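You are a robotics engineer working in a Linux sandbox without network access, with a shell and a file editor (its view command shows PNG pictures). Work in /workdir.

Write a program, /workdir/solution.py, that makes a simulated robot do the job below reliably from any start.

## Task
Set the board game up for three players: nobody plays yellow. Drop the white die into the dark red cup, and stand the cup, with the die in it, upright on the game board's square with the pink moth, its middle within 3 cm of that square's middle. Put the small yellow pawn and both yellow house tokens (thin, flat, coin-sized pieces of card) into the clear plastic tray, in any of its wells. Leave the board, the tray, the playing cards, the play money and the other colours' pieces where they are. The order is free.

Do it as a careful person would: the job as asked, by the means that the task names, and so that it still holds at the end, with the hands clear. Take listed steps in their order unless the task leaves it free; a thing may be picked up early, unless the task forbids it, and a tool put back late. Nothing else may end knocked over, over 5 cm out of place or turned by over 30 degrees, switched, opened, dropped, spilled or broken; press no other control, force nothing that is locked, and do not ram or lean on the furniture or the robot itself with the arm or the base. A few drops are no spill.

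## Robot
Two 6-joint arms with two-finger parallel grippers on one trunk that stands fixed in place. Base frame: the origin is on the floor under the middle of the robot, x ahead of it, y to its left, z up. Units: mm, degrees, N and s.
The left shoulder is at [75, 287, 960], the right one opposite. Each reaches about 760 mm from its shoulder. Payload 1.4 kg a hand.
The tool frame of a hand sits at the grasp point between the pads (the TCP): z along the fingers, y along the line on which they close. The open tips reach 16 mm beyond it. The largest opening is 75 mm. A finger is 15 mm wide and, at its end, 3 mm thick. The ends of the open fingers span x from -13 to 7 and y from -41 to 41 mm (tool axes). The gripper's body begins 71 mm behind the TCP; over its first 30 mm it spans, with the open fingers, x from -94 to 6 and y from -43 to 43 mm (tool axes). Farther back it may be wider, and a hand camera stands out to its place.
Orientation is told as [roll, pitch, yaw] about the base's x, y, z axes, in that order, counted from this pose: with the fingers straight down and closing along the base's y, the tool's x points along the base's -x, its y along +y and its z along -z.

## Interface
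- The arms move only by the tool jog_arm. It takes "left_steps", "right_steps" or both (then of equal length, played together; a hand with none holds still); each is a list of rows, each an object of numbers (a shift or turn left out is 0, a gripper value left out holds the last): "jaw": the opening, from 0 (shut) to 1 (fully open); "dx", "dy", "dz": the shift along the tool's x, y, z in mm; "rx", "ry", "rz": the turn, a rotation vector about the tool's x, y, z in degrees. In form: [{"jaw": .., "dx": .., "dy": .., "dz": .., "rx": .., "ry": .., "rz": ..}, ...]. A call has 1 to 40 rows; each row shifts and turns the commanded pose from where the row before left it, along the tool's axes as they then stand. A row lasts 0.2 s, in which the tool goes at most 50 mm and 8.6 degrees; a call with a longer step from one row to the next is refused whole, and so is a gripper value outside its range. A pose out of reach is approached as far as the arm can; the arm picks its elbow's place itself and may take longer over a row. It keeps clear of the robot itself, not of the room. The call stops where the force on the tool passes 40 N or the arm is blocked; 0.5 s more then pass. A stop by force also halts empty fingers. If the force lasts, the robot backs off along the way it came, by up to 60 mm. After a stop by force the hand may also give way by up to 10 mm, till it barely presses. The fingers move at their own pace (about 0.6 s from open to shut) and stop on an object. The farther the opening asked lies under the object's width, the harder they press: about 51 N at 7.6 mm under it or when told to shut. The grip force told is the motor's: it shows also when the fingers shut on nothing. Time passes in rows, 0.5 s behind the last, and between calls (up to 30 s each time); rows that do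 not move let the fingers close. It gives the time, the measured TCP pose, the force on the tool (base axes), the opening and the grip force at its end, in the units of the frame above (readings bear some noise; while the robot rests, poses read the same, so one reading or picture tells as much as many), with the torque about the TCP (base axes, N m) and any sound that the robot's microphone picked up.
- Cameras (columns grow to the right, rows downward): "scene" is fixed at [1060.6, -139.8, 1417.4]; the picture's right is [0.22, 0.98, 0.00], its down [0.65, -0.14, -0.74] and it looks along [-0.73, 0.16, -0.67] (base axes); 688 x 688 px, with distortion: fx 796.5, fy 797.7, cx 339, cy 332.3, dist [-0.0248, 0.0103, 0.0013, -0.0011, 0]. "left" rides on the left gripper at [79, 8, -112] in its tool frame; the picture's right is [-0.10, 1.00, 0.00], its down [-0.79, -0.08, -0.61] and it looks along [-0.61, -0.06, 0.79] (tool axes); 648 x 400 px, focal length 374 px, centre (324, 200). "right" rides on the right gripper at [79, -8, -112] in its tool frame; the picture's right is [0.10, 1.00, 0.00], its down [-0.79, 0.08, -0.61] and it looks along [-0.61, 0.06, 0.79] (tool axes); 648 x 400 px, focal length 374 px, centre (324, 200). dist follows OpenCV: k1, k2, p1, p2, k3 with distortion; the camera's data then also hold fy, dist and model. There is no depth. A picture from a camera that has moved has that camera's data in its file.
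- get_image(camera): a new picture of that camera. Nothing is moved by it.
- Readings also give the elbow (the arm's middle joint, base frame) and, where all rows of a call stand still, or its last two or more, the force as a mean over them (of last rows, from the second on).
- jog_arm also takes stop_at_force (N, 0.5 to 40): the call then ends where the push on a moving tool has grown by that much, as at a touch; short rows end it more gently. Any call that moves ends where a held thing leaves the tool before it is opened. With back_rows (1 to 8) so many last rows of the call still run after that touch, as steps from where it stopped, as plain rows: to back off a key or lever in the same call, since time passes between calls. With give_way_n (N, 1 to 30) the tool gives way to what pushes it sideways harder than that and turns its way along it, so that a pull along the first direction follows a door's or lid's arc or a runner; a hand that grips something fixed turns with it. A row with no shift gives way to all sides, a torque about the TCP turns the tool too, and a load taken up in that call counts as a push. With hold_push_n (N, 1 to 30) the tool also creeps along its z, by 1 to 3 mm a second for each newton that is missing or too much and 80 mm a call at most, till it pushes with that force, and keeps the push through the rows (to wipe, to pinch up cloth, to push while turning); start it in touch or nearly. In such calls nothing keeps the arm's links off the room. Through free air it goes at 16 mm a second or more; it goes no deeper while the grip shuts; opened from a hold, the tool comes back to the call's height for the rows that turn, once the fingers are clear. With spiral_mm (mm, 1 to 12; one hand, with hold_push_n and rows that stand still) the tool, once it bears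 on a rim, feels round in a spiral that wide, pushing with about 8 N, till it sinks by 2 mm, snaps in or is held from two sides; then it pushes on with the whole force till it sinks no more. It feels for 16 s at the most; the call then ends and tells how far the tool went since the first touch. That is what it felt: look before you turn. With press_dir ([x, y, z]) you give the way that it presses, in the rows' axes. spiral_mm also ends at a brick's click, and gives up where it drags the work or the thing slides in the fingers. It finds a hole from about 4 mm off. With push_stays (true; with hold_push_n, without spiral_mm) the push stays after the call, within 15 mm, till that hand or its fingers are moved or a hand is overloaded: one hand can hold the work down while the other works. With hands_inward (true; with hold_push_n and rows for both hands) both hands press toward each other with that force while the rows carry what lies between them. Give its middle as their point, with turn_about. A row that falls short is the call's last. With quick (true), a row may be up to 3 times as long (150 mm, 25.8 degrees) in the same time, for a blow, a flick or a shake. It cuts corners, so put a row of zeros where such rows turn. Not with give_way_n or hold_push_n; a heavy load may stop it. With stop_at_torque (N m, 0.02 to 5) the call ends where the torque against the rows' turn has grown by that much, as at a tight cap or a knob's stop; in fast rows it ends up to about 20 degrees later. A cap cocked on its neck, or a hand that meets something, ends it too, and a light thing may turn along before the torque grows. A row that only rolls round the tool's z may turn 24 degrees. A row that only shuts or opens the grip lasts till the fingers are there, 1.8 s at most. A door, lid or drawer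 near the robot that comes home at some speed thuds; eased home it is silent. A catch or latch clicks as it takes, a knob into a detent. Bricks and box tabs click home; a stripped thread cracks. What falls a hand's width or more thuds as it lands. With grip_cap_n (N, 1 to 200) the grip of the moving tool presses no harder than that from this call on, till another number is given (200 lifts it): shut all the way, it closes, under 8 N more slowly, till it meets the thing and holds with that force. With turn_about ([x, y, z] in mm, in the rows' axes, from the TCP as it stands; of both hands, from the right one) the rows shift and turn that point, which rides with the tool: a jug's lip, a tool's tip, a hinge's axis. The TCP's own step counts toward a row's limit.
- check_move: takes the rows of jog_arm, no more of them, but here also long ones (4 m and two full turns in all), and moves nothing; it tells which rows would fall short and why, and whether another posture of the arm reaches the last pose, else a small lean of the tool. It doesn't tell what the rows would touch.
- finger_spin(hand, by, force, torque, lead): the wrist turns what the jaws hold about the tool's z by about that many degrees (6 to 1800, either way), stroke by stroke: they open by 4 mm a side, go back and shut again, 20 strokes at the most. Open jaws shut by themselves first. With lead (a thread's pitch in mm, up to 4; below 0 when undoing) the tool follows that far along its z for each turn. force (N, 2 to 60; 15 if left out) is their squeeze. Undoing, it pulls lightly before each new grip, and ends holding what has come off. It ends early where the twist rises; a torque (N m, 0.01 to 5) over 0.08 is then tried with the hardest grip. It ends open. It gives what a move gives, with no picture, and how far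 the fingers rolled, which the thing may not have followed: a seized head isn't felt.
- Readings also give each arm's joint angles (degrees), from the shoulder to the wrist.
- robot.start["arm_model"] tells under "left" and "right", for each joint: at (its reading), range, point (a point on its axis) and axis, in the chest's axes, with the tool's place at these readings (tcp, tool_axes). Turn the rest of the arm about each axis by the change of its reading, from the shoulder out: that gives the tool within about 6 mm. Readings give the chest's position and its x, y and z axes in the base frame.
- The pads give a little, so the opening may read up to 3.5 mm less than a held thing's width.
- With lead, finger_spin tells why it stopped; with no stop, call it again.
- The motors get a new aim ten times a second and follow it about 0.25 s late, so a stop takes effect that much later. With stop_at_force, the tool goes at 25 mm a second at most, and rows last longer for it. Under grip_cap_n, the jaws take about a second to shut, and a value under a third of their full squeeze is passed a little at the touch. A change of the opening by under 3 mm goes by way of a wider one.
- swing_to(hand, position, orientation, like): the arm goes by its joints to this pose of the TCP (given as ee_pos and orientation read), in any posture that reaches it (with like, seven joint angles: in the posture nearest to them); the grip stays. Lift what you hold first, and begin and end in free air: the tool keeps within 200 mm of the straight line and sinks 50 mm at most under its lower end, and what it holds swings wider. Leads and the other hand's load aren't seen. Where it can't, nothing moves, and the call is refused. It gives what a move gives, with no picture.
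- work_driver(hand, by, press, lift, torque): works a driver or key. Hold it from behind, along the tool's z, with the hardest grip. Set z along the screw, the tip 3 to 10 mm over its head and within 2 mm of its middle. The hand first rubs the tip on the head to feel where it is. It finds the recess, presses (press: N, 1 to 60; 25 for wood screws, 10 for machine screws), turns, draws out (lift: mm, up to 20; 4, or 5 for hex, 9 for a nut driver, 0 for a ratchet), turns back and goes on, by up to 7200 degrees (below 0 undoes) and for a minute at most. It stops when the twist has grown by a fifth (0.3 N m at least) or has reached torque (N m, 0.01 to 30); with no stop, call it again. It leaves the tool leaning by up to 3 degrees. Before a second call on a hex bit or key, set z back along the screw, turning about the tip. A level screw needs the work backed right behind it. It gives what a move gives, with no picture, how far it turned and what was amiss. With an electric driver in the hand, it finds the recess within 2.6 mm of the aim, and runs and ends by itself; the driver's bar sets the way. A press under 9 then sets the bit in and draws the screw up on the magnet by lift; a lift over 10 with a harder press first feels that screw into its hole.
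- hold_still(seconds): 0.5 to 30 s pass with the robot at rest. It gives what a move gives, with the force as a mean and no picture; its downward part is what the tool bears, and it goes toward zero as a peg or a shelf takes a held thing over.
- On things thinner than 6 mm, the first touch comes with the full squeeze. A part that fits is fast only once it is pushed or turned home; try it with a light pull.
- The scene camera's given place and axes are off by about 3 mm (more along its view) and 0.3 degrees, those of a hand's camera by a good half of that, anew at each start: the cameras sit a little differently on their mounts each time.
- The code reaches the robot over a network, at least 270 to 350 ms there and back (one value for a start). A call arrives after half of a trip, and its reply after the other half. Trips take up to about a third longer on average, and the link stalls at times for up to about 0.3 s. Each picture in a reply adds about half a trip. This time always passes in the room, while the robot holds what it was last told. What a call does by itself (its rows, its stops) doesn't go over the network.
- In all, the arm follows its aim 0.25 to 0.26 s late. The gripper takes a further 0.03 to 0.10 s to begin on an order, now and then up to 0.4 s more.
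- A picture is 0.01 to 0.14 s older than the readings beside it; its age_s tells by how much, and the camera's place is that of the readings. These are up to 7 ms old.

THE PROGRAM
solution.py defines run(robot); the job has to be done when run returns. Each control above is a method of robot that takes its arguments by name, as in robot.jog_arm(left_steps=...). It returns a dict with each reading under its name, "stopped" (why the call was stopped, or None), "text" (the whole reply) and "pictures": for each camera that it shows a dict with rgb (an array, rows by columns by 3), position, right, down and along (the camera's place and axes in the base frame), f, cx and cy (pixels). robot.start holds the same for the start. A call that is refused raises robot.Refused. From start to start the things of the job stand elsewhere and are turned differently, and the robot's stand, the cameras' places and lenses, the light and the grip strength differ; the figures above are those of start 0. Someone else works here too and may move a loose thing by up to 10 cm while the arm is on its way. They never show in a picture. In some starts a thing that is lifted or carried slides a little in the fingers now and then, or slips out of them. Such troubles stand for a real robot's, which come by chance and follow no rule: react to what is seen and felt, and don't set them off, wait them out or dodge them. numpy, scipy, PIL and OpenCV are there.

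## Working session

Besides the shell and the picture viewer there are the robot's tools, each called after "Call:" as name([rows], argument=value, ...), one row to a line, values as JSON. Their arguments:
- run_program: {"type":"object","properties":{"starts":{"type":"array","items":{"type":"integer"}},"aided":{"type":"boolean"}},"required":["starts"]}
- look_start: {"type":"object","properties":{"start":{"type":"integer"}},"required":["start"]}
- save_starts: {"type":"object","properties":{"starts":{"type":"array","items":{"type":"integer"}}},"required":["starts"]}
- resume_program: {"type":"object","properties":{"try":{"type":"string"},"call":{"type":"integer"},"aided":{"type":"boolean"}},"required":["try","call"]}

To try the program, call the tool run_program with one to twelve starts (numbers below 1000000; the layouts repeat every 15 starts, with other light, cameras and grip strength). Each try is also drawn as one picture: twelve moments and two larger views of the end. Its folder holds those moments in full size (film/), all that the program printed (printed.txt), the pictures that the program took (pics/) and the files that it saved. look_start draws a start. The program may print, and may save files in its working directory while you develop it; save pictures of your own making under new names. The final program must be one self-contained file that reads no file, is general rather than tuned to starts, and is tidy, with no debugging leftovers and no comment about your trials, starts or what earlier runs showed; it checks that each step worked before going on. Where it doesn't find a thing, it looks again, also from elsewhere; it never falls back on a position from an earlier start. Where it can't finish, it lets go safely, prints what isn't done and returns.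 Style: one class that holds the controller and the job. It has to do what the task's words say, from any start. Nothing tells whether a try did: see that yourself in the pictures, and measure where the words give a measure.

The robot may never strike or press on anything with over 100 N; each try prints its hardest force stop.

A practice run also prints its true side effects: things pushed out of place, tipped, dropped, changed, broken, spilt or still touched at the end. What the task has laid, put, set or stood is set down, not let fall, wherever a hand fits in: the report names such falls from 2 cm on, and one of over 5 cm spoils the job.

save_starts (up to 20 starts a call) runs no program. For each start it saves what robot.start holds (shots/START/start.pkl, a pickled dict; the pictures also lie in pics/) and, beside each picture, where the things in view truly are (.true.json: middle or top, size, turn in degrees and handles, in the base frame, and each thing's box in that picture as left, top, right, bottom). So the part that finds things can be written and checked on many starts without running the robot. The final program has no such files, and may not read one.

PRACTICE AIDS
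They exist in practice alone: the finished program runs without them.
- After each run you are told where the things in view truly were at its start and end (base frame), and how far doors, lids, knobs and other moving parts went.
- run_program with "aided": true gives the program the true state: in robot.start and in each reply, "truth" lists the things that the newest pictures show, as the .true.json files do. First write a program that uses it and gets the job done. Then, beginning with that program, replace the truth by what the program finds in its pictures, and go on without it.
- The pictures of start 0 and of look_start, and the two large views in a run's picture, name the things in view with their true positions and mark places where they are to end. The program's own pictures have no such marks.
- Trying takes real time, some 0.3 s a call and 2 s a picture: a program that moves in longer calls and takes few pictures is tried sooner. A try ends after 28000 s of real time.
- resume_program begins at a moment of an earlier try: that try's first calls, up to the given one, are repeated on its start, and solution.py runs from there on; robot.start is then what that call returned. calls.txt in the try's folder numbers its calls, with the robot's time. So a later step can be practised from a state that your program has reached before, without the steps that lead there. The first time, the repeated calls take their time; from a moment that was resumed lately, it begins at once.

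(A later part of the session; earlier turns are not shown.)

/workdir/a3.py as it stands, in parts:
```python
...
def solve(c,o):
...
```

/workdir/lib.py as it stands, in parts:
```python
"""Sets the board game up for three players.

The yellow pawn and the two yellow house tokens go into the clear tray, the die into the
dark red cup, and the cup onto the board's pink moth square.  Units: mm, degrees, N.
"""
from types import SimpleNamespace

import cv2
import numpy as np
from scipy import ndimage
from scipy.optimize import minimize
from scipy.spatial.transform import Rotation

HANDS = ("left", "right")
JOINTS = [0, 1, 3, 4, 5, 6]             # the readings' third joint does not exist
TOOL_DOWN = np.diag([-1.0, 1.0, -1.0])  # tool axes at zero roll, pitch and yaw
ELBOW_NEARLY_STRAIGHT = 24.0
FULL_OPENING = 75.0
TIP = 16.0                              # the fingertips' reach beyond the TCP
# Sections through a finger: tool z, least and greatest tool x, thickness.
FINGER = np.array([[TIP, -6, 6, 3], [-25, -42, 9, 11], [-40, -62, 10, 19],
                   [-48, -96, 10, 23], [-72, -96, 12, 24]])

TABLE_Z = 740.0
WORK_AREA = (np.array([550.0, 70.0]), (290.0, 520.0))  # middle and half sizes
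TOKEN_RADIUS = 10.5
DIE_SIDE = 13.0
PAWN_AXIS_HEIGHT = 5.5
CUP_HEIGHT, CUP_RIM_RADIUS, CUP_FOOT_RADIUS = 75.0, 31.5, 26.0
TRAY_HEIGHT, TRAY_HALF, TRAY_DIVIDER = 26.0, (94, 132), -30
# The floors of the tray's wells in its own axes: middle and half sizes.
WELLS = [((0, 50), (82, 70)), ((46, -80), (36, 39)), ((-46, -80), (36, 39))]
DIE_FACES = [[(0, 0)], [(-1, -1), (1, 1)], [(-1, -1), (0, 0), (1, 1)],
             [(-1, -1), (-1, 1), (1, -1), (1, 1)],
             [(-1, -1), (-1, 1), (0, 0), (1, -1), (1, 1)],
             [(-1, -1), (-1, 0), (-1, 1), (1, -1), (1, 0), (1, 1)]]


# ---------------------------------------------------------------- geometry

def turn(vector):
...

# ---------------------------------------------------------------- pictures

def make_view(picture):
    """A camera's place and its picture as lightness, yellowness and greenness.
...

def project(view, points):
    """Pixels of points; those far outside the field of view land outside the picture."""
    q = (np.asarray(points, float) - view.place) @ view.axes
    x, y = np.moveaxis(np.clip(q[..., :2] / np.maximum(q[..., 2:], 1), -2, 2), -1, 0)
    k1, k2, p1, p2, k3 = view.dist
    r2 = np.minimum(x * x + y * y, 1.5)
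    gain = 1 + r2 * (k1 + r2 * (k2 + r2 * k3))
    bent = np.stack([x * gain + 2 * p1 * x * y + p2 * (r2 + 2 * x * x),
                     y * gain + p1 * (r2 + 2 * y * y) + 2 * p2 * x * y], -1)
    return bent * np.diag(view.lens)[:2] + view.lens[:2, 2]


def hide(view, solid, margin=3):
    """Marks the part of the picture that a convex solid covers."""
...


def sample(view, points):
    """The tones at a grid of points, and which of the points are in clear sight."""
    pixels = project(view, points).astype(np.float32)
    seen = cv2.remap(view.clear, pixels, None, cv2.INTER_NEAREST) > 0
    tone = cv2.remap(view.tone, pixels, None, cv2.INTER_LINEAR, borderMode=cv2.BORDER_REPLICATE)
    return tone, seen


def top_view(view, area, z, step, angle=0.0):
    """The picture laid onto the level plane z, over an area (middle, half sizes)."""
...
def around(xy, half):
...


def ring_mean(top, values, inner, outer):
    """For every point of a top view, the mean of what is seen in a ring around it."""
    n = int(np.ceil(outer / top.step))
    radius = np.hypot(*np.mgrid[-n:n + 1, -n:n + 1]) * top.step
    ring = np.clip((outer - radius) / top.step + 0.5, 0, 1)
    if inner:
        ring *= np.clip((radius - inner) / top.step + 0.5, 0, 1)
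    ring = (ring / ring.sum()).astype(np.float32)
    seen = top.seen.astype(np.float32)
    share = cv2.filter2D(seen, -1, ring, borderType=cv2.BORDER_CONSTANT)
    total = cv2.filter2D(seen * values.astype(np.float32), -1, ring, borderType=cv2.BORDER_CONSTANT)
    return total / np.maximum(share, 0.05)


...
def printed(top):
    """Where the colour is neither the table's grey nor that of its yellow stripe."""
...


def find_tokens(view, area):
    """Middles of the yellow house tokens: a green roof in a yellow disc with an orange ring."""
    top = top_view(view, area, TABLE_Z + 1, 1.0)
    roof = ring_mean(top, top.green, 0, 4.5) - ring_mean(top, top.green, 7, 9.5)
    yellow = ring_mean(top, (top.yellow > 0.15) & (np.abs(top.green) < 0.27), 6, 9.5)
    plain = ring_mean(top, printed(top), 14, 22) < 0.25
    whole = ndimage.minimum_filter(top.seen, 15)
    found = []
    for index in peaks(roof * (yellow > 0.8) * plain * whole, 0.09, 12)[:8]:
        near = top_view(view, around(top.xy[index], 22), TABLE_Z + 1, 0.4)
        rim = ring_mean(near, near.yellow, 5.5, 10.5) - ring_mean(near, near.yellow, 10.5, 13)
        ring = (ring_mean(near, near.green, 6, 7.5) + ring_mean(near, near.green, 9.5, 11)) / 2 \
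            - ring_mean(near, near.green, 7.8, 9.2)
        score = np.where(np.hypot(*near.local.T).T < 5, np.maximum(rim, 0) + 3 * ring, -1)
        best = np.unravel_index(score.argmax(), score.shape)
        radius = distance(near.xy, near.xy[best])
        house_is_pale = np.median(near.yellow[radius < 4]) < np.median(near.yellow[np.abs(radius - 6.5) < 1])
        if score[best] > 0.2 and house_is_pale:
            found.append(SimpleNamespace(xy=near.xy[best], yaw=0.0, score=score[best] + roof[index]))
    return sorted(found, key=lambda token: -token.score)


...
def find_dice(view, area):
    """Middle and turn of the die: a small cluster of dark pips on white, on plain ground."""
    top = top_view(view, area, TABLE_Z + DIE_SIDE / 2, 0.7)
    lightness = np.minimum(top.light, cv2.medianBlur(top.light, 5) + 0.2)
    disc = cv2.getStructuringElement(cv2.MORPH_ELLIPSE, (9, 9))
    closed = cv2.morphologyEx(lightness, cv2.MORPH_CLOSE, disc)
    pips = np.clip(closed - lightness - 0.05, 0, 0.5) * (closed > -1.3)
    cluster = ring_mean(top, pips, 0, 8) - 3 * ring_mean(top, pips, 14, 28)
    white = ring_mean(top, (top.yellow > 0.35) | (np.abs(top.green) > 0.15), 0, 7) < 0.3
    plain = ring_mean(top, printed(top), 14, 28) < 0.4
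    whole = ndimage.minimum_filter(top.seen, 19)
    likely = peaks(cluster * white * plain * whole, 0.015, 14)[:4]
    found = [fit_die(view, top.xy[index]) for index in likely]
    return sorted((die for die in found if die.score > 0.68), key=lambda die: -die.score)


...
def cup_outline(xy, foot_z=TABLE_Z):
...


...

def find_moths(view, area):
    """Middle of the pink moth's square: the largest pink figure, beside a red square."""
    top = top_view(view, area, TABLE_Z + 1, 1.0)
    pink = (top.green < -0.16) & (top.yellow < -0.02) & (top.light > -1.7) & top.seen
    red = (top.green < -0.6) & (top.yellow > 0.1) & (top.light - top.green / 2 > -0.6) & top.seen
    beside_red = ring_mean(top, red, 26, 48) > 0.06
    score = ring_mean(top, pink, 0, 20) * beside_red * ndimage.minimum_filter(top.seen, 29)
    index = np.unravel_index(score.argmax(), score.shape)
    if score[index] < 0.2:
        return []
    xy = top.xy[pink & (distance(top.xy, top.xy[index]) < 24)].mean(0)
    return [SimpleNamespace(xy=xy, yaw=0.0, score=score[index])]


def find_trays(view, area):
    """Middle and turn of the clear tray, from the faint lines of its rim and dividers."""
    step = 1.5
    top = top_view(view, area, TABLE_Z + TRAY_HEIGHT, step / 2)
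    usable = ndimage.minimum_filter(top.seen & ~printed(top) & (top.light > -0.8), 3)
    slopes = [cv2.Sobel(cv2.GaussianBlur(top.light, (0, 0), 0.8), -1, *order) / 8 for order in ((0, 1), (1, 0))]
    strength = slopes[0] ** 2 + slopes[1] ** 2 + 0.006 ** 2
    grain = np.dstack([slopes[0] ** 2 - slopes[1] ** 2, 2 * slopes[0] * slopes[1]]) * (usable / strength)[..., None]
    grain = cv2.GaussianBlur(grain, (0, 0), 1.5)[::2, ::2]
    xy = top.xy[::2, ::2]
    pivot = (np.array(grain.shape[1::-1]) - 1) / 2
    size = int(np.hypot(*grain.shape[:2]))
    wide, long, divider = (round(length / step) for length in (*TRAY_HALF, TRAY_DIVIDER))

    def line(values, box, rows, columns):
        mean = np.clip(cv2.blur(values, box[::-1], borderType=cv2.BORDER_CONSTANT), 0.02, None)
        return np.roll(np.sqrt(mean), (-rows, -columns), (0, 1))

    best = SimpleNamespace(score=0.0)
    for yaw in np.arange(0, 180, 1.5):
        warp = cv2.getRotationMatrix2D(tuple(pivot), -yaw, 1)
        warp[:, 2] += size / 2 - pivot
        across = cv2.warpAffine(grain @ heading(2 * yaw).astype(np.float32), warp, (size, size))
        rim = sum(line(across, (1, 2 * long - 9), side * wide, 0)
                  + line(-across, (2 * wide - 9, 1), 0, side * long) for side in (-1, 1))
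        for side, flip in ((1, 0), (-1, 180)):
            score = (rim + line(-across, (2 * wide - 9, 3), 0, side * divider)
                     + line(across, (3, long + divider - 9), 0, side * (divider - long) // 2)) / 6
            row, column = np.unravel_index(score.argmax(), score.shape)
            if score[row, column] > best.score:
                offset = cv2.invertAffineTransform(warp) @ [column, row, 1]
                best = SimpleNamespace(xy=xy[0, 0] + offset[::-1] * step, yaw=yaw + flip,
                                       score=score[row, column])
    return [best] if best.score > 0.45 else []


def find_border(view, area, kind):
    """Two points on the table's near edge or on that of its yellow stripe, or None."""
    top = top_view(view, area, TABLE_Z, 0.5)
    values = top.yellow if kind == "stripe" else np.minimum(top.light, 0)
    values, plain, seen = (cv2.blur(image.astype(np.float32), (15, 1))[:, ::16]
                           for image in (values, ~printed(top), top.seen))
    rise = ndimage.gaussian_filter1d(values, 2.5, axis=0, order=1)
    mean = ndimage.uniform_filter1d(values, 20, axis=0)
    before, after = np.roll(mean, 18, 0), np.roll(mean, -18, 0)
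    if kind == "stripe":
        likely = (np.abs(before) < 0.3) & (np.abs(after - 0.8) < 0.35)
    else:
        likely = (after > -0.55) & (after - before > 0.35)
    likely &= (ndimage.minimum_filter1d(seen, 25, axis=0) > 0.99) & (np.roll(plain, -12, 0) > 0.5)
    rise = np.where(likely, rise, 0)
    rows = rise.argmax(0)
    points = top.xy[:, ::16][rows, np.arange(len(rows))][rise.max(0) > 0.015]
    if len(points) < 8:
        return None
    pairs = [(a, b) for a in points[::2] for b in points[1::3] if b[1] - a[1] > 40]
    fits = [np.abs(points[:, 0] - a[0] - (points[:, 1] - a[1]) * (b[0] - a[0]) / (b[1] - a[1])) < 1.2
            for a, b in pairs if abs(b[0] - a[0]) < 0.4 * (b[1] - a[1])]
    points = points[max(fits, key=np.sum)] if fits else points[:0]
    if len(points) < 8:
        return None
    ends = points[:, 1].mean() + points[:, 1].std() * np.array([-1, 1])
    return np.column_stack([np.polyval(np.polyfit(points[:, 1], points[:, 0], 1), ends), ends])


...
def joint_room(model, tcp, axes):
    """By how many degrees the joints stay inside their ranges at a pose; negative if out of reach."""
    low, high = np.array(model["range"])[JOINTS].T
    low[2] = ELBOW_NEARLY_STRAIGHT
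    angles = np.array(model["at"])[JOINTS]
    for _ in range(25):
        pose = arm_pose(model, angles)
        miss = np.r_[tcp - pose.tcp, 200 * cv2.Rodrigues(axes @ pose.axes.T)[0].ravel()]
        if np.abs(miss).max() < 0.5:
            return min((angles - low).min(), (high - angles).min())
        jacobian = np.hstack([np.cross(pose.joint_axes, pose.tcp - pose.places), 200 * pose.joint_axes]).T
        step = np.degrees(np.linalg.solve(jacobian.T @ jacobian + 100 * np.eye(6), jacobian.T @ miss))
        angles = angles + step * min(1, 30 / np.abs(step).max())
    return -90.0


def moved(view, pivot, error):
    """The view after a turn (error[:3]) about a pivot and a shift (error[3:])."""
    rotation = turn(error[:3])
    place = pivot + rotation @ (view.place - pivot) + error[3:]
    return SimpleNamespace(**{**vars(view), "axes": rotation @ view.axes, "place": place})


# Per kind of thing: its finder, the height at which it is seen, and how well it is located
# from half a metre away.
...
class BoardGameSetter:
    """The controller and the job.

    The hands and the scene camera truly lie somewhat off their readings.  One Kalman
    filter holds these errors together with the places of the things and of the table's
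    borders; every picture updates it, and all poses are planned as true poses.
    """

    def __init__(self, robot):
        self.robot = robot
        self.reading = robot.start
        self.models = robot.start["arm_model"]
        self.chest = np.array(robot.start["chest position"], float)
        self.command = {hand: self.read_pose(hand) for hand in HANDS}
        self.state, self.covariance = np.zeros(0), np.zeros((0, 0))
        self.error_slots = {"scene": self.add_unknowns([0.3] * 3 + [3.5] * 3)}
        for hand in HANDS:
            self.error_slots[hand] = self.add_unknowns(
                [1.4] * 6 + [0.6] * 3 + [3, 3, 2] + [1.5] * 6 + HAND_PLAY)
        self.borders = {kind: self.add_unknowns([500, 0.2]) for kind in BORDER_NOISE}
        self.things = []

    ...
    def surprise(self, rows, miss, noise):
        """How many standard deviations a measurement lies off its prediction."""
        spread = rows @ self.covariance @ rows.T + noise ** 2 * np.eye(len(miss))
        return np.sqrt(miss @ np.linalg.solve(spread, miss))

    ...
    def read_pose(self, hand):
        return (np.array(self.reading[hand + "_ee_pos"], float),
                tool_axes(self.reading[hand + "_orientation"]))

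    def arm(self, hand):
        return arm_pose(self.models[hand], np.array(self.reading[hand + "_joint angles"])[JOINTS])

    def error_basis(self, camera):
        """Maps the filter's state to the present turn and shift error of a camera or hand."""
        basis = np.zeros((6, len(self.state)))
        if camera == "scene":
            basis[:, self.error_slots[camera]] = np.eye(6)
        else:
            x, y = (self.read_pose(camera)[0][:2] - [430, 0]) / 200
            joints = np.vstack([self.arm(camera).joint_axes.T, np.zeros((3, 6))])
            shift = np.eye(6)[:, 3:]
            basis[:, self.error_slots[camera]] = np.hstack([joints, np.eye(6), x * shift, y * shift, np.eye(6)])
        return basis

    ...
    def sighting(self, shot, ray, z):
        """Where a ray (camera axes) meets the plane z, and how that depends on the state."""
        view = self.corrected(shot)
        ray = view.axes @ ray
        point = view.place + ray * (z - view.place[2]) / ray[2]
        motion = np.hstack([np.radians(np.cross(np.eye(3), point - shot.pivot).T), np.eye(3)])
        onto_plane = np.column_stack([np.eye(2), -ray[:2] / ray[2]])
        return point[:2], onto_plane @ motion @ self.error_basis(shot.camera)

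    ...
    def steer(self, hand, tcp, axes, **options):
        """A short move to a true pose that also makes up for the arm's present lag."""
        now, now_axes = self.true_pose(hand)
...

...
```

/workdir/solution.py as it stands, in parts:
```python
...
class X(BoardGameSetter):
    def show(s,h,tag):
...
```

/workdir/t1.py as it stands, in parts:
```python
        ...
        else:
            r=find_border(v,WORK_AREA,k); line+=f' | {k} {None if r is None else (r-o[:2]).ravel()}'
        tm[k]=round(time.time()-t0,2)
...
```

View /workdir/v/m.png

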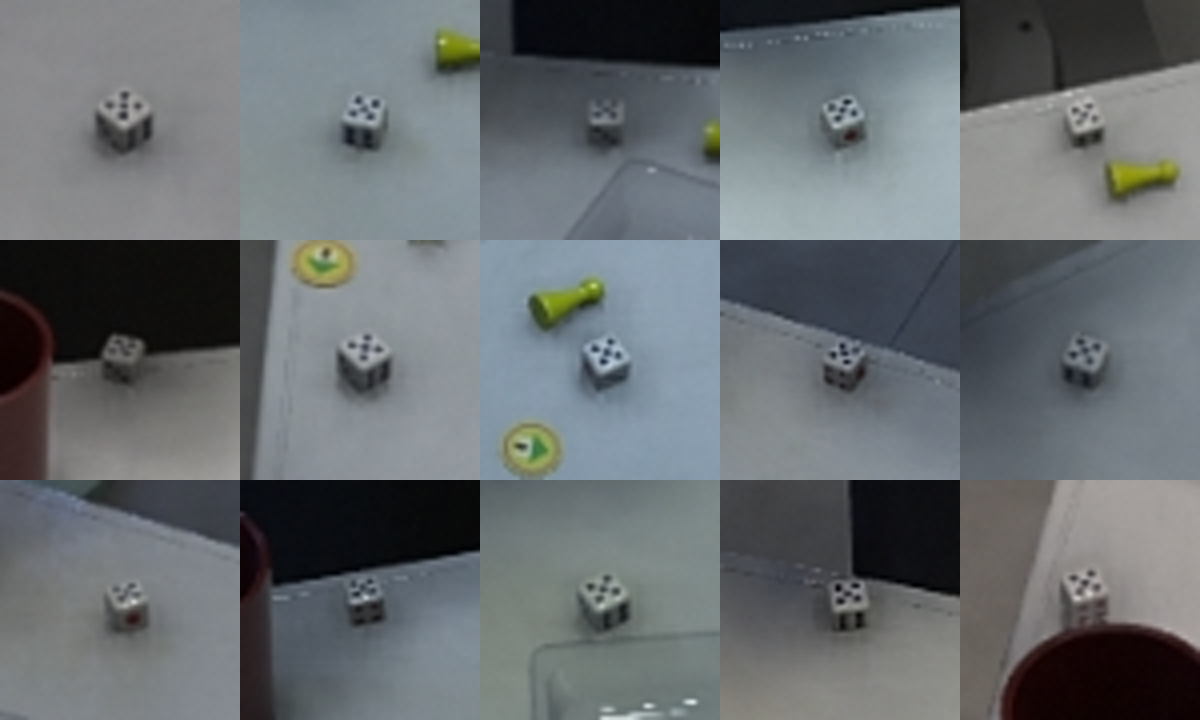

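```bash
cd /workdir && mkdir -p old && cp -r src old/src1 && rm src/30_kin.py && python3 - <<'E'
import re
h=open('src/10_head.py').read()
head='''"""Sets the board game up for three players.

The die goes into the dark red cup, the cup onto the board's pink moth square, and the yellow
pawn and both yellow house tokens into the clear tray.  Units: mm, degrees, N.  A pose is
[x, y, z, roll, pitch, yaw] of a hand's TCP; a negative pitch leans the fingers outward.
"""
from collections import Counter
from contextlib import suppress
from functools import partial
from types import SimpleNamespace

import cv2
import numpy as np
from scipy import ndimage
from scipy.optimize import minimize
from scipy.spatial.transform import Rotation

# The robot.
HANDS = ("left", "right")
JOINTS = [0, 1, 3, 4, 5, 6]             # the readings' third joint does not exist
TOOL_DOWN = np.diag([-1.0, 1.0, -1.0])  # tool axes at zero roll, pitch and yaw
SHOULDERS = {"left": np.array([75.0, 287.0, 960.0]), "right": np.array([75.0, -287.0, 960.0])}
PARK = {"left": np.array([240.0, 300, 1000, 0, 0, 0]), "right": np.array([240.0, -300, 1000, 0, 0, 0])}
WRIST = (-44.0, 0.0, -240.0)            # the forearm's end in tool axes
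CAMERA = (79.0, 0.0, -112.0)
REACH, WRIST_TURN = 505.0, 105.0        # from shoulder to wrist; yaw against the arm's direction
FULL_OPENING = 75.0
TIP = 16.0                              # the fingertips' reach beyond the TCP
# Sections through a finger: tool z, least and greatest tool x, thickness.
FINGER = np.array([[TIP, -6, 6, 3], [-25, -42, 9, 11], [-40, -62, 10, 19],
                   [-48, -96, 10, 23], [-72, -96, 12, 24]])
HAND_PLAY = [0.2] * 3 + [1.0] * 3       # the part of a hand's error that changes with every move
SAG = 5.0                               # how far a rising hand stays under its command

# The table and the things.
TABLE_Z = 740.0
TRAVEL_Z, LOOK_Z, SEARCH_Z = 865.0, 885.0, 925.0
WORK_AREA = (np.array([550.0, 70.0]), (290.0, 480.0))  # middle and half sizes
TOKEN_RADIUS = 10.5
DIE_SIDE = 13.0
PAWN_AXIS_HEIGHT = 5.5
CUP_HEIGHT, CUP_RIM_RADIUS, CUP_FOOT_RADIUS = 75.0, 31.5, 26.0
TRAY_HEIGHT, TRAY_HALF, TRAY_DIVIDER = 26.0, (94, 132), -30
# The floors of the tray's wells in its own axes: middle and half sizes.
WELLS = [((0, 50), (82, 70)), ((46, -80), (36, 39)), ((-46, -80), (36, 39))]
DIE_FACES = [[(0, 0)], [(-1, -1), (1, 1)], [(-1, -1), (0, 0), (1, 1)],
             [(-1, -1), (-1, 1), (1, -1), (1, 1)],
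             [(-1, -1), (-1, 1), (0, 0), (1, -1), (1, 1)],
             [(-1, -1), (-1, 0), (-1, 1), (1, -1), (1, 0), (1, 1)]]


class Setback(Exception):
    """A step did not work out; the job goes on from a fresh look."""


# ---------------------------------------------------------------- geometry

def turn(vector):
    """The matrix of a rotation vector given in degrees."""
    return Rotation.from_rotvec(vector, degrees=True).as_matrix()


def heading(angle):
    return np.array([np.cos(np.radians(angle)), np.sin(np.radians(angle))])


def plane_turn(angle):
    """Columns: the x and y axes of a thing turned by this angle."""
    return np.column_stack([heading(angle), heading(angle + 90)])


def wrapped(angle, period=360):
    return (angle + period / 2) % period - period / 2


def at_height(xy, z):
    xy = np.asarray(xy, float)[..., :2]
    return np.concatenate([xy, np.full(xy.shape[:-1] + (1,), float(z))], -1)


def distance(a, b):
    return np.linalg.norm(np.asarray(a)[..., :2] - np.asarray(b)[..., :2], axis=-1)


def tool_axes(pose):
    return Rotation.from_euler("xyz", pose[..., 3:], degrees=True).as_matrix() @ TOOL_DOWN


def in_base(pose, points):
    """Points given in tool axes, at one pose or at each of many."""
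    return np.atleast_2d(points) @ np.swapaxes(tool_axes(pose), -1, -2) + pose[..., None, :3]


def pose_with(tool_point, place, orientation):
    """The pose at which a point of the tool lies at a place."""
    pose = np.r_[place, orientation].astype(float)
    return np.r_[pose[:3] - tool_axes(pose) @ tool_point, orientation]


def touching_pose(tool_point, xy, orientation):
    """The pose with a point of the tool over xy and the fingertips on the table."""
    pose = pose_with(tool_point, at_height(xy, 0), orientation)
    tips = in_base(pose, [(x, 0, TIP) for x in FINGER[0, 1:3]])
    return raised(pose, TABLE_Z - tips[:, 2].min())


def raised(pose, height):
    return pose + np.multiply.outer(height, [0, 0, 1, 0, 0, 0])


def at_least(pose, z):
    return raised(pose, np.maximum(z - pose[..., 2], 0))


def lookout(pose):
    """A high pose from which the hand's camera sees the surroundings of a low one."""
    axes = tool_axes(pose)
    back = axes[:, 2] * (LOOK_Z - pose[2]) / axes[2, 2] + 15 * axes[:, 0]
    return pose + np.r_[back, 0, 0, 0]


def disturbed(pose, error):
    """A pose after a turn (error[:3]) about its TCP and a shift (error[3:])."""
    axes = turn(error[:3]) @ tool_axes(pose) @ TOOL_DOWN
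    roll, pitch, yaw = Rotation.from_matrix(axes).as_euler("xyz", degrees=True)
    return np.r_[pose[:3] + error[3:], roll, pitch, pose[5] + wrapped(yaw - pose[5])]


def strain(hand, poses):
    """How hard poses are for an arm: over 1 where it cannot reach them from above."""
    arm = in_base(at_least(poses, TRAVEL_Z), WRIST)[..., 0, :] - SHOULDERS[hand]
    twist = poses[..., 5] - np.degrees(np.arctan2(arm[..., 1], arm[..., 0]))
    return np.maximum(np.linalg.norm(arm, axis=-1) / REACH, np.abs(twist) / WRIST_TURN)


def joint_axes(model, angles):
    """The directions of an arm's joint axes at the given joint angles."""
    rotation, axes = np.eye(3), []
    for joint in JOINTS:
        axes.append(rotation @ model["axis"][joint])
        rotation = turn(axes[-1] * (angles[joint] - model["at"][joint])) @ rotation
    return np.array(axes)


def hand_solids(opening):
    """The gripper as convex solids, each given by its corners in tool axes."""
    def section(row, side):
        z, x0, x1, thickness = row
        return [(x, side * (opening / 2 + y), z) for x in (x0, x1) for y in (0, thickness)]

    solids = [np.array(section(a, side) + section(b, side))
              for side in (-1, 1) for a, b in zip(FINGER, FINGER[1:])]
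    body = [(x, y, z) for x in (-96, 10) for y in (-45, 45) for z in (-62, -85)]
    return solids + [np.array(body, float)]


def hand_points(opening):
    """Points all over the outside of the fingers, the gripper's body and the camera."""
    points = []
    for z in (16, 10, 4, -2, -8, -14, -20, -28, -36, -48, -60):
        x0, x1, thickness = (np.interp(-z, -FINGER[:, 0], column) for column in FINGER.T[1:])
        points += [(x, side * (opening / 2 + y), z) for side in (-1, 1) for y in (0, thickness)
                   for x in np.linspace(x0, x1, int((x1 - x0) / 20) + 2)]
    points += [(x, y, -62) for x in np.linspace(-96, 10, 5) for y in (-45, -15, 15, 45)]
    points += [(x, y, -92) for x in (50, 78, 105) for y in (-32, 0, 32)]
    return np.array(points)
'''
open('src/10_head.py','w').write(head)

v=open('src/20_vision.py').read()
v=v.replace('''def project(view, points):''','''def moved(view, pivot, error):
    """The view after a turn (error[:3]) about a pivot and a shift (error[3:])."""
    rotation = turn(error[:3])
    place = pivot + rotation @ (view.place - pivot) + error[3:]
    return SimpleNamespace(**{**vars(view), "axes": rotation @ view.axes, "place": place})


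def project(view, points):''')
v=v.replace('''    seen = cv2.remap(view.clear, pixels, None, cv2.INTER_NEAREST) > 0
''','''    steep = distance(points, view.place) < 1.7 * (view.place[2] - points[..., 2])
    seen = steep & (cv2.remap(view.clear, pixels, None, cv2.INTER_NEAREST) > 0)
''')
v=v.replace("if die.score > 0.68","if die.score > 0.78").replace("0.015, 14)[:4]","0.015, 14)[:6]")
v=v.replace("if score[best] > 0.2 and house_is_pale:","if score[best] + roof[index] > 0.42 and house_is_pale:")
v=v.replace("ndimage.minimum_filter(top.seen, 29)\n    index = np.unravel_index(score.argmax(), score.shape)\n    if score[index] < 0.2:",
 "top.seen\n    index = np.unravel_index(score.argmax(), score.shape)\n    if score[index] < 0.35 or not top.seen[distance(top.xy, top.xy[index]) < 26].all():")
a=v.index('def find_trays'); b=v.index('def find_border')
v=v[:a]+'''def find_trays(view, area):
    """Middle and turn of the clear tray, from the faint lines of its rim and dividers."""
    rough = fit_tray(view, area, 3.0, np.arange(0, 180, 3.0))
    tray = fit_tray(view, around(rough.xy, 170), 1.5, rough.yaw + np.arange(-3, 3.5, 1.0))
    return [tray] if tray.score > 0.5 else []


def fit_tray(view, area, step, yaws):
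    fine = 0.75
    top = top_view(view, area, TABLE_Z + TRAY_HEIGHT, fine)
    usable = ndimage.minimum_filter(top.seen & ~printed(top) & (top.light > -0.8), 3)
    smooth = cv2.GaussianBlur(top.light, (0, 0), 0.8)
    along_x, along_y = cv2.Sobel(smooth, -1, 0, 1) / 8, cv2.Sobel(smooth, -1, 1, 0) / 8
    weight = usable / (along_x ** 2 + along_y ** 2 + 0.006 ** 2)
    grain = np.dstack([(along_x ** 2 - along_y ** 2) * weight, 2 * along_x * along_y * weight])
    skip = round(step / fine)
    grain = cv2.GaussianBlur(grain, (0, 0), 0.75 * skip)[::skip, ::skip]
    pivot = (np.array(grain.shape[1::-1]) - 1) / 2
    size = int(np.hypot(*grain.shape[:2]))
    wide, long, divider, corners, thick = (round(length / step) for length in (*TRAY_HALF, TRAY_DIVIDER, 14, 4))

    def line(values, box, rows, columns):
        mean = np.clip(cv2.blur(values, box[::-1], borderType=cv2.BORDER_CONSTANT), 0.02, None)
        return np.roll(np.sqrt(mean), (-rows, -columns), (0, 1))

    best = SimpleNamespace(score=0.0)
    for yaw in yaws:
        warp = cv2.getRotationMatrix2D(tuple(pivot), -yaw, 1)
        warp[:, 2] += size / 2 - pivot
        across = cv2.warpAffine(grain @ heading(2 * yaw).astype(np.float32), warp, (size, size))
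        rim = sum(line(across, (1, 2 * long - corners), side * wide, 0)
                  + line(-across, (2 * wide - corners, 1), 0, side * long) for side in (-1, 1))
        for side, flip in ((1, 0), (-1, 180)):
            score = (rim + line(-across, (2 * wide - corners, thick), 0, side * divider)
                     + line(across, (thick, long + divider - corners), 0, side * (divider - long) // 2)) / 6
            row, column = np.unravel_index(score.argmax(), score.shape)
            if score[row, column] > best.score:
                offset = cv2.invertAffineTransform(warp) @ [column, row, 1]
                best = SimpleNamespace(xy=top.xy[0, 0] + offset[::-1] * step, yaw=yaw + flip,
                                       score=score[row, column])
    return best


'''+v[b:]
a=v.index('def find_border')
v=v[:a]+'''def find_border(view, kind):
    """Two points on the table's near edge or on that of its yellow stripe, or None."""
    (x, y), (depth, width) = WORK_AREA
    grid = np.stack(np.meshgrid(np.arange(x - depth, x + depth, 0.5),
                                np.arange(y - width, y + width, 2.0), indexing="ij"), -1)
    tone, seen = sample(view, at_height(grid, TABLE_Z))
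    top = SimpleNamespace(light=tone[..., 0], yellow=tone[..., 1], green=tone[..., 2])
    values = top.yellow if kind == "stripe" else np.minimum(top.light, 0)
    values, plain, seen = (cv2.blur(image.astype(np.float32), (4, 1))[:, ::4]
                           for image in (values, ~printed(top), seen))
'''+v[v.index('    rise = ndimage.gaussian_filter1d'):].replace('top.xy[:, ::16]','grid[:, ::4]')
v=v.replace('''def find_moths(view, area):''','''def cup_holds_die(view, xy):
    """Whether something white shows on the cup's dark floor."""
    top = top_view(view, around(xy, 30), TABLE_Z + DIE_SIDE, 0.5)
    floor = (distance(top.xy, xy) < CUP_FOOT_RADIUS) & top.seen
    if not floor.any():
        return False
    pale = floor & (top.light > np.median(top.light[floor]) + 0.5) & (top.green > -0.35)
    return pale.sum() * top.step ** 2 > 30


def find_moths(view, area):''')
open('src/20_vision.py','w').write(v)
E
cat > src/30_kinds.py <<'E'


# ---------------------------------------------------------------- the kinds of things

# How each kind is found, the height at which it is seen, how well it is located from half a
# metre away, and the room that it takes: a rounded box (half sizes, radius) up to its top.
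KINDS = {
    "cup": SimpleNamespace(find=find_cups, seen_at=CUP_HEIGHT / 2, noise=3.5,
                           half=(0, 0), radius=CUP_RIM_RADIUS, top=CUP_HEIGHT),
    "token": SimpleNamespace(find=find_tokens, seen_at=1.0, noise=0.8,
                             half=(0, 0), radius=TOKEN_RADIUS, top=1.0),
    "pawn": SimpleNamespace(find=find_pawns, seen_at=PAWN_AXIS_HEIGHT, noise=3.0,
                            half=(8, 0), radius=6.5, top=13.0),
    "die": SimpleNamespace(find=find_dice, seen_at=DIE_SIDE, noise=1.2,
                           half=(5, 5), radius=2.0, top=DIE_SIDE),
    "moth": SimpleNamespace(find=find_moths, seen_at=1.0, noise=3.0,
                            half=(0, 0), radius=20.0, top=-np.inf),
    "tray": SimpleNamespace(find=find_trays, seen_at=TRAY_HEIGHT, noise=3.0,
                            half=TRAY_HALF, radius=0.0, top=TRAY_HEIGHT),
}
SMALL_KINDS = ("token", "pawn", "die")
BORDER_NOISE = {"stripe": 0.7, "edge": 1.2}

# How each kind is gripped: the opening to come down with, the force, the openings that mean
# that it is held, the hand's turns against it (with their costs), the best pitch, the height
# from which the last stretch down begins, and how far the command goes below the aim.
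ANY_TURN = {angle: 0 for angle in range(0, 360, 15)}
GRIPS = {
    "token": SimpleNamespace(opening=38, force=10, widths=(0.35, 23), turns=ANY_TURN,
                             pitch=0, over=13, press=7),
    "pawn": SimpleNamespace(opening=34, force=15, widths=(3, 29), turns={0: 0, 90: 25, 180: 0, 270: 25},
                            pitch=0, over=17, press=3),
    "die": SimpleNamespace(opening=34, force=15, widths=(8, 20), turns={0: 0, 90: 0, 180: 0, 270: 0},
                           pitch=-8, over=17, press=3),
    "cup": SimpleNamespace(opening=75, force=20, widths=(50, 67), turns=ANY_TURN,
                           pitch=-18, over=36, press=0),
}
E
cat > src/40_ctrl.py <<'E'


class BoardGameSetter:
    """The controller and the job.

    The hands and the scene camera truly lie somewhat off their readings.  One Kalman
    filter holds these errors together with the places of the things and of the table's
    borders; every picture updates it, and all poses are planned as true poses.
    """

    def __init__(self, robot):
        self.robot = robot
        self.reading = robot.start
        self.command = {hand: self.read_pose(hand) for hand in HANDS}
        self.state, self.covariance = np.zeros(0), np.zeros((0, 0))
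        self.error_slots = {"scene": self.add_unknowns([0.3] * 3 + [3.5] * 3)}
        for hand in HANDS:
            self.error_slots[hand] = self.add_unknowns(
                [1.4] * 6 + [0.6] * 3 + [3, 3, 2] + [1.5] * 6 + HAND_PLAY)
        self.borders = {kind: self.add_unknowns([500, 0.2]) for kind in BORDER_NOISE}
        self.things = []
        self.mirages = []           # what only the scene camera saw and a close look did not
        self.looks = 0
        self.busy = None            # the hand that is out of its parking place
        self.load = None
        self.roll_trim = Counter()
        self.die_in_cup = False

    # ------------------------------------------------------------ estimation

    def add_unknowns(self, spreads, values=0.0):
        slots = np.arange(len(spreads)) + len(self.state)
        self.state = np.pad(self.state, (0, len(spreads)))
        self.covariance = np.pad(self.covariance, (0, len(spreads)))
        self.state[slots] = values
        self.covariance[slots, slots] = np.square(spreads)
        return slots

    def surprise(self, rows, miss, noise):
        """How many standard deviations a measurement lies off its prediction."""
        spread = rows @ self.covariance @ rows.T + noise ** 2 * np.eye(len(miss))
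        return np.sqrt(miss @ np.linalg.solve(spread, miss))

    def absorb(self, rows, miss, noise):
        spread = rows @ self.covariance @ rows.T + noise ** 2 * np.eye(len(miss))
        gain = self.covariance @ rows.T @ np.linalg.inv(spread)
        self.state = self.state + gain @ miss
        self.covariance = self.covariance - gain @ spread @ gain.T

    def read_pose(self, hand):
        return np.r_[self.reading[hand + "_ee_pos"], self.reading[hand + "_orientation"]].astype(float)

    def error_basis(self, camera):
        """Maps the filter's state to the present turn and shift error of a camera or hand."""
        basis = np.zeros((6, len(self.state)))
        if camera == "scene":
            basis[:, self.error_slots[camera]] = np.eye(6)
        else:
            x, y = (self.read_pose(camera)[:2] - [430, 0]) / 200
            axes = joint_axes(self.robot.start["arm_model"][camera], self.reading[camera + "_joint angles"])
            joints, shift = np.vstack([axes.T, np.zeros((3, 6))]), np.eye(6)[:, 3:]
            basis[:, self.error_slots[camera]] = np.hstack([joints, np.eye(6), x * shift, y * shift, np.eye(6)])
        return basis

    def error(self, camera):
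        return self.error_basis(camera) @ self.state

    def true_pose(self, hand):
        return disturbed(self.read_pose(hand), self.error(hand))

    def corrected(self, shot):
        return moved(shot.view, shot.pivot, self.error(shot.camera))

    def sighting(self, shot, ray, z):
        """Where a ray (camera axes) meets the plane z, and how that depends on the state."""
        view = self.corrected(shot)
        ray = view.axes @ ray
        point = view.place + ray * (z - view.place[2]) / ray[2]
        motion = np.hstack([np.radians(np.cross(np.eye(3), point - shot.pivot).T), np.eye(3)])
        onto_plane = np.column_stack([np.eye(2), -ray[:2] / ray[2]])
        return point[:2], onto_plane @ motion @ self.error_basis(shot.camera)

    # ------------------------------------------------------------ what lies where

    def add_thing(self, kind, xy, yaw=0.0):
        thing = SimpleNamespace(kind=kind, slots=self.add_unknowns([200, 200], xy), yaw=yaw,
                                score=0.0, seen_by=set(), last_look=0, stowed=False)
        self.things.append(thing)
        return thing

    def forget(self, thing):
        self.things = [other for other in self.things if other is not thing]

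    def place_of(self, thing):
        return self.state[thing.slots]

    def border_x(self, kind, y):
        offset, slope = self.state[self.borders[kind]]
        return offset + slope * y

    def every(self, kind):
        return [thing for thing in self.things if thing.kind == kind]

    def in_tray(self, xy):
        return any((np.abs((xy - self.place_of(tray)) @ plane_turn(tray.yaw)) < TRAY_HALF).all()
                   for tray in self.every("tray"))

    def stowed(self, kind):
        return [thing for thing in self.every(kind) if thing.stowed or self.in_tray(self.place_of(thing))]

    def wanted(self, kind):
        """The things of a kind that are still to be dealt with."""
        done = self.stowed(kind) if kind in ("token", "pawn") else []
        return [thing for thing in self.every(kind) if not any(thing is other for other in done)]

    def nearest(self, kind, xy):
        if not self.wanted(kind):
            raise Setback(f"the {kind} is not where it was seen")
        return min(self.wanted(kind), key=lambda thing: distance(self.place_of(thing), xy))

    def clearance(self, points, ignore=None):
        """The least gap between a set of points (or each of many sets) and the known things."""
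        least = np.full(points.shape[:-2], np.inf)
        for thing in self.things:
            if thing is ignore:
                continue
            kind = KINDS[thing.kind]
            local = (points[..., :2] - self.place_of(thing)) @ plane_turn(thing.yaw)
            gap = np.linalg.norm(np.maximum(np.abs(local) - kind.half, 0), axis=-1) - kind.radius
            for middle, half in WELLS if thing.kind == "tray" else []:
                gap = np.maximum(gap, (half - np.abs(local - middle)).min(-1))
            least = np.minimum(least, np.maximum(gap, points[..., 2] - TABLE_Z - kind.top).min(-1))
        return least

    # ------------------------------------------------------------ looking

    def shoot(self, camera):
        view = make_view(self.robot.get_image(camera=camera)["pictures"][camera])
        if camera == "scene":
            return SimpleNamespace(camera=camera, view=view, pivot=view.place)
        pose = self.read_pose(camera)
        for solid in hand_solids(self.opening(camera)):
            hide(view, in_base(pose, solid))
        play = self.error_slots[camera][-6:]
        self.state[play] = 0
        self.covariance[play] = self.covariance[:, play] = 0
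        self.covariance[play, play] = np.square(HAND_PLAY)
        return SimpleNamespace(camera=camera, view=view, pivot=pose[:3])

    def note_borders(self, shot):
        for kind, slots in self.borders.items():
            view = self.corrected(shot)
            points = find_border(view, kind)
            for ray in [] if points is None else (at_height(points, TABLE_Z) - view.place) @ view.axes:
                (x, y), rows = self.sighting(shot, ray, TABLE_Z)
                rows = -rows[:1]
                rows[0, slots] = 1, y
                miss = np.array([x - self.border_x(kind, y)])
                if self.surprise(rows, miss, BORDER_NOISE[kind]) < 4:
                    self.absorb(rows, miss, BORDER_NOISE[kind])

    def plausible(self, camera, kind, xy):
        """Whether a find lies on the table and is not known to be a mirage."""
        refuted = camera == "scene" and any(
            mirage.kind == kind and distance(self.place_of(mirage), xy) < 12 for mirage in self.mirages)
        return xy[0] > self.border_x("edge", xy[1]) - 10 and not refuted

    def note_things(self, shot, kind, area):
        """Enters what a picture shows of one kind of thing, and forgets what is gone."""
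        view = self.corrected(shot)
        z = TABLE_Z + KINDS[kind].seen_at
        finds = [found for found in KINDS[kind].find(view, area) if self.plausible(shot.camera, kind, found.xy)]
        unseen = self.every(kind)
        for found in finds:
            ray = (at_height(found.xy, z) - view.place) @ view.axes
            noise = KINDS[kind].noise * np.clip(np.linalg.norm(ray) / 500, 0.5, 1.2)

            def compare(known):
                xy, rows = self.sighting(shot, ray, z)
                rows = -rows
                rows[[0, 1], known.slots] = 1
                return rows, xy - self.place_of(known), noise

            thing = min(unseen, key=lambda known: self.surprise(*compare(known)), default=None)
            if thing is None or self.surprise(*compare(thing)) > 3.5:
                thing = self.add_thing(kind, found.xy)
            unseen = [other for other in unseen if other is not thing]
            self.absorb(*compare(thing))
            if shot.camera != "scene" or thing.seen_by <= {"scene"}:
                thing.yaw, thing.score = found.yaw, found.score
            thing.seen_by.add(shot.camera)
            thing.last_look = self.looks
        for thing in unseen:
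            reach = 14 if kind in SMALL_KINDS else np.inf
            replaced = any(distance(found.xy, self.place_of(thing)) < reach for found in finds)
            if replaced or not thing.stowed and self.should_show(shot, thing, area):
                self.forget(thing)
                if not replaced and thing.seen_by == {"scene"} and shot.camera != "scene":
                    self.mirages.append(thing)

    def should_show(self, shot, thing, area):
        """Whether a picture would show a movable thing if that were still in its place."""
        if thing.kind not in GRIPS or shot.camera == "scene" and (self.busy or "scene" not in thing.seen_by):
            return False
        xy, kind = self.place_of(thing), KINDS[thing.kind]
        patch = top_view(self.corrected(shot), around(xy, 16), TABLE_Z + kind.top, 2.0)
        close = shot.camera == "scene" or distance(xy, shot.pivot) < 110
        return close and patch.seen.all() and (np.abs(xy - area[0]) + 20 < area[1]).all()

    def look(self, camera, kinds=None):
        """Takes a picture and enters what it shows; the hands leave the tray to the scene camera."""
        shot = self.shoot(camera)
        self.looks += 1
        self.note_borders(shot)
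        area = WORK_AREA if camera == "scene" else around(shot.pivot, 220)
        for kind in kinds or [kind for kind in KINDS if camera == "scene" or kind != "tray"]:
            self.note_things(shot, kind, area)
            for cup in self.every("cup") if kind == "cup" else []:
                hide(self.corrected(shot), cup_outline(self.place_of(cup)))

    def survey(self):
        self.withdraw()
        self.look("scene")

    def find(self, kind):
        """The likeliest thing of a kind; if none is known, the hands search the table for it."""
        stations = [(x, pitch, y) for x, pitch in ((0, 0), (70, -18)) for y in (10, 190, -170, 370, -330, 500)]
        for x, pitch, y in stations:
            if self.wanted(kind):
                break
            hand = "left" if y > 0 else "right"
            self.travel(hand, np.array([self.border_x("edge", y) + x, y, SEARCH_Z, 0, pitch, 0]), FULL_OPENING)
            self.look(hand, ["tray"] if kind == "tray" else None)
        if not self.wanted(kind):
            raise Setback(f"no {kind} is to be seen")
        return max(self.wanted(kind), key=lambda thing: (len(thing.seen_by), thing.score))

    # ------------------------------------------------------------ moving

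    def opening(self, hand):
        return self.reading[hand + "_width"]

    def jog(self, hand, commands, opening=None, stride=30.0, rest=1, **options):
        """Takes the commanded pose through some poses, in straight lines."""
        path = [self.command[hand]]
        for pose in commands:
            change = pose - path[-1]
            count = max(np.linalg.norm(change[:3]) / stride, np.abs(change[3:]).sum() / 7, 1)
            path += list(np.linspace(path[-1], pose, int(np.ceil(count)) + 1)[1:])
        path += [path[-1]] * rest
        rows = []
        for start, end in zip(path, path[1:]):
            back = tool_axes(start).T
            twist = Rotation.from_matrix(back @ tool_axes(end)).as_rotvec(degrees=True)
            step = np.r_[back @ (end - start)[:3], twist]
            rows.append(dict(zip(("dx", "dy", "dz", "rx", "ry", "rz"), step.tolist())))
        if opening is not None:
            rows[0]["jaw"] = float(np.clip(opening / FULL_OPENING, 0, 1))
        for first in range(0, len(rows), 40):
            self.reading = self.robot.jog_arm(**{hand + "_steps": rows[first:first + 40]}, **options)
            trouble = self.reading["stopped"] or next((key for key in self.reading if "out of reach" in key), None)
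            if trouble:
                self.command[hand] = self.read_pose(hand)
                raise Setback(f"a move ended early: {trouble}")
        self.command[hand] = path[-1]

    def go(self, hand, *poses, **options):
        """A free move through true poses; it ends some millimetres off."""
        self.jog(hand, [disturbed(pose, -self.error(hand)) for pose in poses], **options)

    def steer(self, hand, pose, stride):
        """A short move to a true pose that also makes up for the arm's present lag."""
        self.jog(hand, [self.command[hand] + pose - self.true_pose(hand)], stride=stride)

    def grip(self, hand, opening, **options):
        self.jog(hand, [self.command[hand]], opening, rest=5, **options)

    def rise(self, hand, z):
        pose = self.true_pose(hand)
        if pose[2] < z - SAG:
            self.go(hand, at_least(pose, z + SAG), stride=15, rest=0)

    def travel(self, hand, pose, opening=None):
        """Takes a hand to a pose by a way above all things, the other hand being parked."""
        if self.busy != hand:
            self.withdraw()
        self.busy = hand
        self.rise(hand, TRAVEL_Z)
        self.go(hand, at_least(pose, TRAVEL_Z), opening=opening, rest=int(pose[2] >= TRAVEL_Z))
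        if pose[2] < TRAVEL_Z:
            self.go(hand, pose, stride=15)

    def lower(self, hand, pose, over, press):
        """The last stretch down, slowly; the soft arm makes the touch a light one."""
        self.steer(hand, raised(pose, over), stride=6)
        self.steer(hand, raised(pose, -press), stride=5)
        return self.true_pose(hand)[2] - pose[2] < 6

    def park(self, hand):
        pose = PARK[hand]
        self.reading = self.robot.swing_to(hand=hand, position=pose[:3].tolist(), orientation=pose[3:].tolist())
        self.command[hand] = pose

    def withdraw(self):
        """Takes the busy hand up and back to its parking place."""
        if self.busy:
            with suppress(Setback):
                self.rise(self.busy, TRAVEL_Z)
                self.jog(self.busy, [PARK[self.busy]], stride=45, rest=0)
            self.park(self.busy)
            self.busy = None

    # ------------------------------------------------------------ planning

    def ranked(self, hands, poses, costs, opening, ignore=None):
        """Yields hand and pose for the poses that are in reach and clear of things, the best first."""
        poses, costs = np.array(poses), np.array(costs, float)
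        options = []
        for hand in hands:
            effort = strain(hand, poses)
            reached = np.flatnonzero(effort < 1)
            if not len(reached):
                continue
            gap = self.clearance(in_base(poses[reached], hand_points(opening)), ignore)
            cost = costs[reached] + 2 * np.maximum(12 - gap, 0) + 80 * np.maximum(effort[reached] - 0.88, 0) \
                + 0.04 * np.abs(poses[reached, 5] - self.command[hand][5]) + 4 * (hand != self.busy)
            options += [(cost[i], hand, poses[reached[i]]) for i in np.flatnonzero(gap > 1)]
        for _, hand, pose in sorted(options, key=lambda option: option[0]):
            yield hand, pose

    def best(self, *choices):
        for option in self.ranked(*choices):
            return option
        raise Setback("no clear pose is in reach")

    def plan_grasp(self, thing, plan_release):
        """The best grasp from which the same hand can go on to let the thing go."""
        grip, xy = GRIPS[thing.kind], self.place_of(thing)
        poses, costs = [], []
        for angle, cost in grip.turns.items():
            yaw = wrapped(thing.yaw + angle)
            for pitch in (0, -6, -12, -18, -24, -32):
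                if thing.kind == "cup":
                    pose = pose_with((-9, 0, -14), at_height(xy, TABLE_Z + CUP_HEIGHT), (0, pitch, yaw))
                else:
                    aim = (min(-pitch / 5, 4.5), 0, TIP) if thing.kind == "token" else (-1, 0, TIP - 6)
                    pose = touching_pose(aim, xy, (0, pitch, yaw))
                tips = in_base(pose, [(0, side * grip.opening / 2, TIP) for side in (-1, 1)])
                overhang = max(self.border_x("edge", xy[1]) + 8 - tips[:, 0].min(), 0) * (thing.kind == "token")
                poses.append(pose)
                costs.append(cost + 0.6 * abs(pitch - grip.pitch) + 3 * overhang)
        dead_ends = set()
        for hand, pose in self.ranked(HANDS, poses, costs, grip.opening, thing):
            if (hand, pose[4]) not in dead_ends:
                with suppress(Setback):
                    plan_release(hand, pose)
                    return hand, pose
                dead_ends.add((hand, pose[4]))
        raise Setback(f"no hand can take the {thing.kind} to its place")

    def plan_in_cup(self, hand, _grasp):
        """The fingers' wedge stands upright in the cup's mouth."""
        mouth = at_height(self.place_of(self.find("cup")), TABLE_Z + CUP_HEIGHT)
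        leans = [(0, pitch, yaw) for pitch in (-18, -24, -30) for yaw in range(-120, 121, 15)]
        poses = [pose_with((-8, 0, -6), mouth, lean) for lean in leans]
        return self.best([hand], poses, [-lean[1] for lean in leans], DIE_SIDE, self.find("cup"))[1]

    def plan_on_moth(self, hand, grasp):
        """The cup keeps the pitch that it was taken with, and so stays upright."""
        foot = at_height(self.place_of(self.find("moth")), TABLE_Z + 1)
        cup_foot = (-9, 0, -14) + tool_axes(grasp).T @ (0, 0, -CUP_HEIGHT)
        poses = [pose_with(cup_foot, foot, (0, grasp[4], yaw)) for yaw in range(-120, 121, 15)]
        cup = next(iter(self.every("cup")), None)
        return self.best([hand], poses, np.zeros(len(poses)), FULL_OPENING, cup)[1]

    def plan_in_tray(self, hand, _grasp):
        """A free spot on a well's floor, rather over the grey table, where yellow things show."""
        tray = self.find("tray")
        spots = np.array([np.add(middle, (x, y)) for middle, half in WELLS
                          for x in np.arange(20 - half[0], half[0] - 19, 10.5)
                          for y in np.arange(20 - half[1], half[1] - 19, 12.5)])
        spots = self.place_of(tray) + spots @ plane_turn(tray.yaw).T
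        room = self.clearance(at_height(spots, TABLE_Z)[:, None])
        on_stripe = spots[:, 0] > self.border_x("stripe", spots[:, 1]) - 20
        spot_costs = 1.5 * np.maximum(30 - room, 0) + 15 * on_stripe
        poses, costs = [], []
        for pitch in (0, -10, -20, -30):
            for yaw in range(-90, 91, 30):
                poses += list(touching_pose((0, 0, TIP), (0, 0), (0, pitch, yaw)) + np.pad(spots, ((0, 0), (0, 4))))
                costs += list(spot_costs - 0.3 * pitch)
        return self.best([hand], poses, costs, 30)[1]

    # ------------------------------------------------------------ picking and placing

    def close_in(self, thing, plan_release):
        """Brings a hand to just above a thing, looking again at each stage of the way."""
        grip = GRIPS[thing.kind]
        for _ in range(4):
            hand, pose = self.plan_grasp(thing, plan_release)
            for stage in (lookout, lambda grasp: raised(grasp, grip.over + 16)):
                self.travel(hand, stage(pose), grip.opening)
                self.look(hand)
                thing, aimed = self.nearest(thing.kind, self.place_of(thing)), pose
                new_hand, pose = self.plan_grasp(thing, plan_release)
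                if new_hand != hand or thing.last_look != self.looks or distance(pose, aimed) > 40:
                    break
            else:
                if distance(pose, aimed) < 12 and np.abs(pose - aimed)[3:].max() < 16:
                    return hand, pose, thing
        raise Setback(f"the {thing.kind} does not show from close by")

    def holding(self):
        least, most = GRIPS[self.load.kind].widths
        return least < self.opening(self.load.hand) < most

    def pick(self, kind, plan_release):
        hand, pose, thing = self.close_in(self.find(kind), plan_release)
        grip = GRIPS[kind]
        if kind == "token":
            pose = pose + [0, 0, 0, self.roll_trim[hand], 0, 0]
        if not self.lower(hand, pose, grip.over, grip.press):
            raise Setback(f"the fingers did not get down beside the {kind}")
        self.grip(hand, 0, grip_cap_n=grip.force)
        self.load = SimpleNamespace(kind=kind, hand=hand, grasp=pose, taken_at=self.true_pose(hand))
        self.forget(thing)
        self.go(hand, raised(self.load.taken_at, 15 + SAG), stride=8)
        if not self.holding():
            self.load = None
            if kind == "token":
                self.trim_roll(hand, pose, self.place_of(thing))
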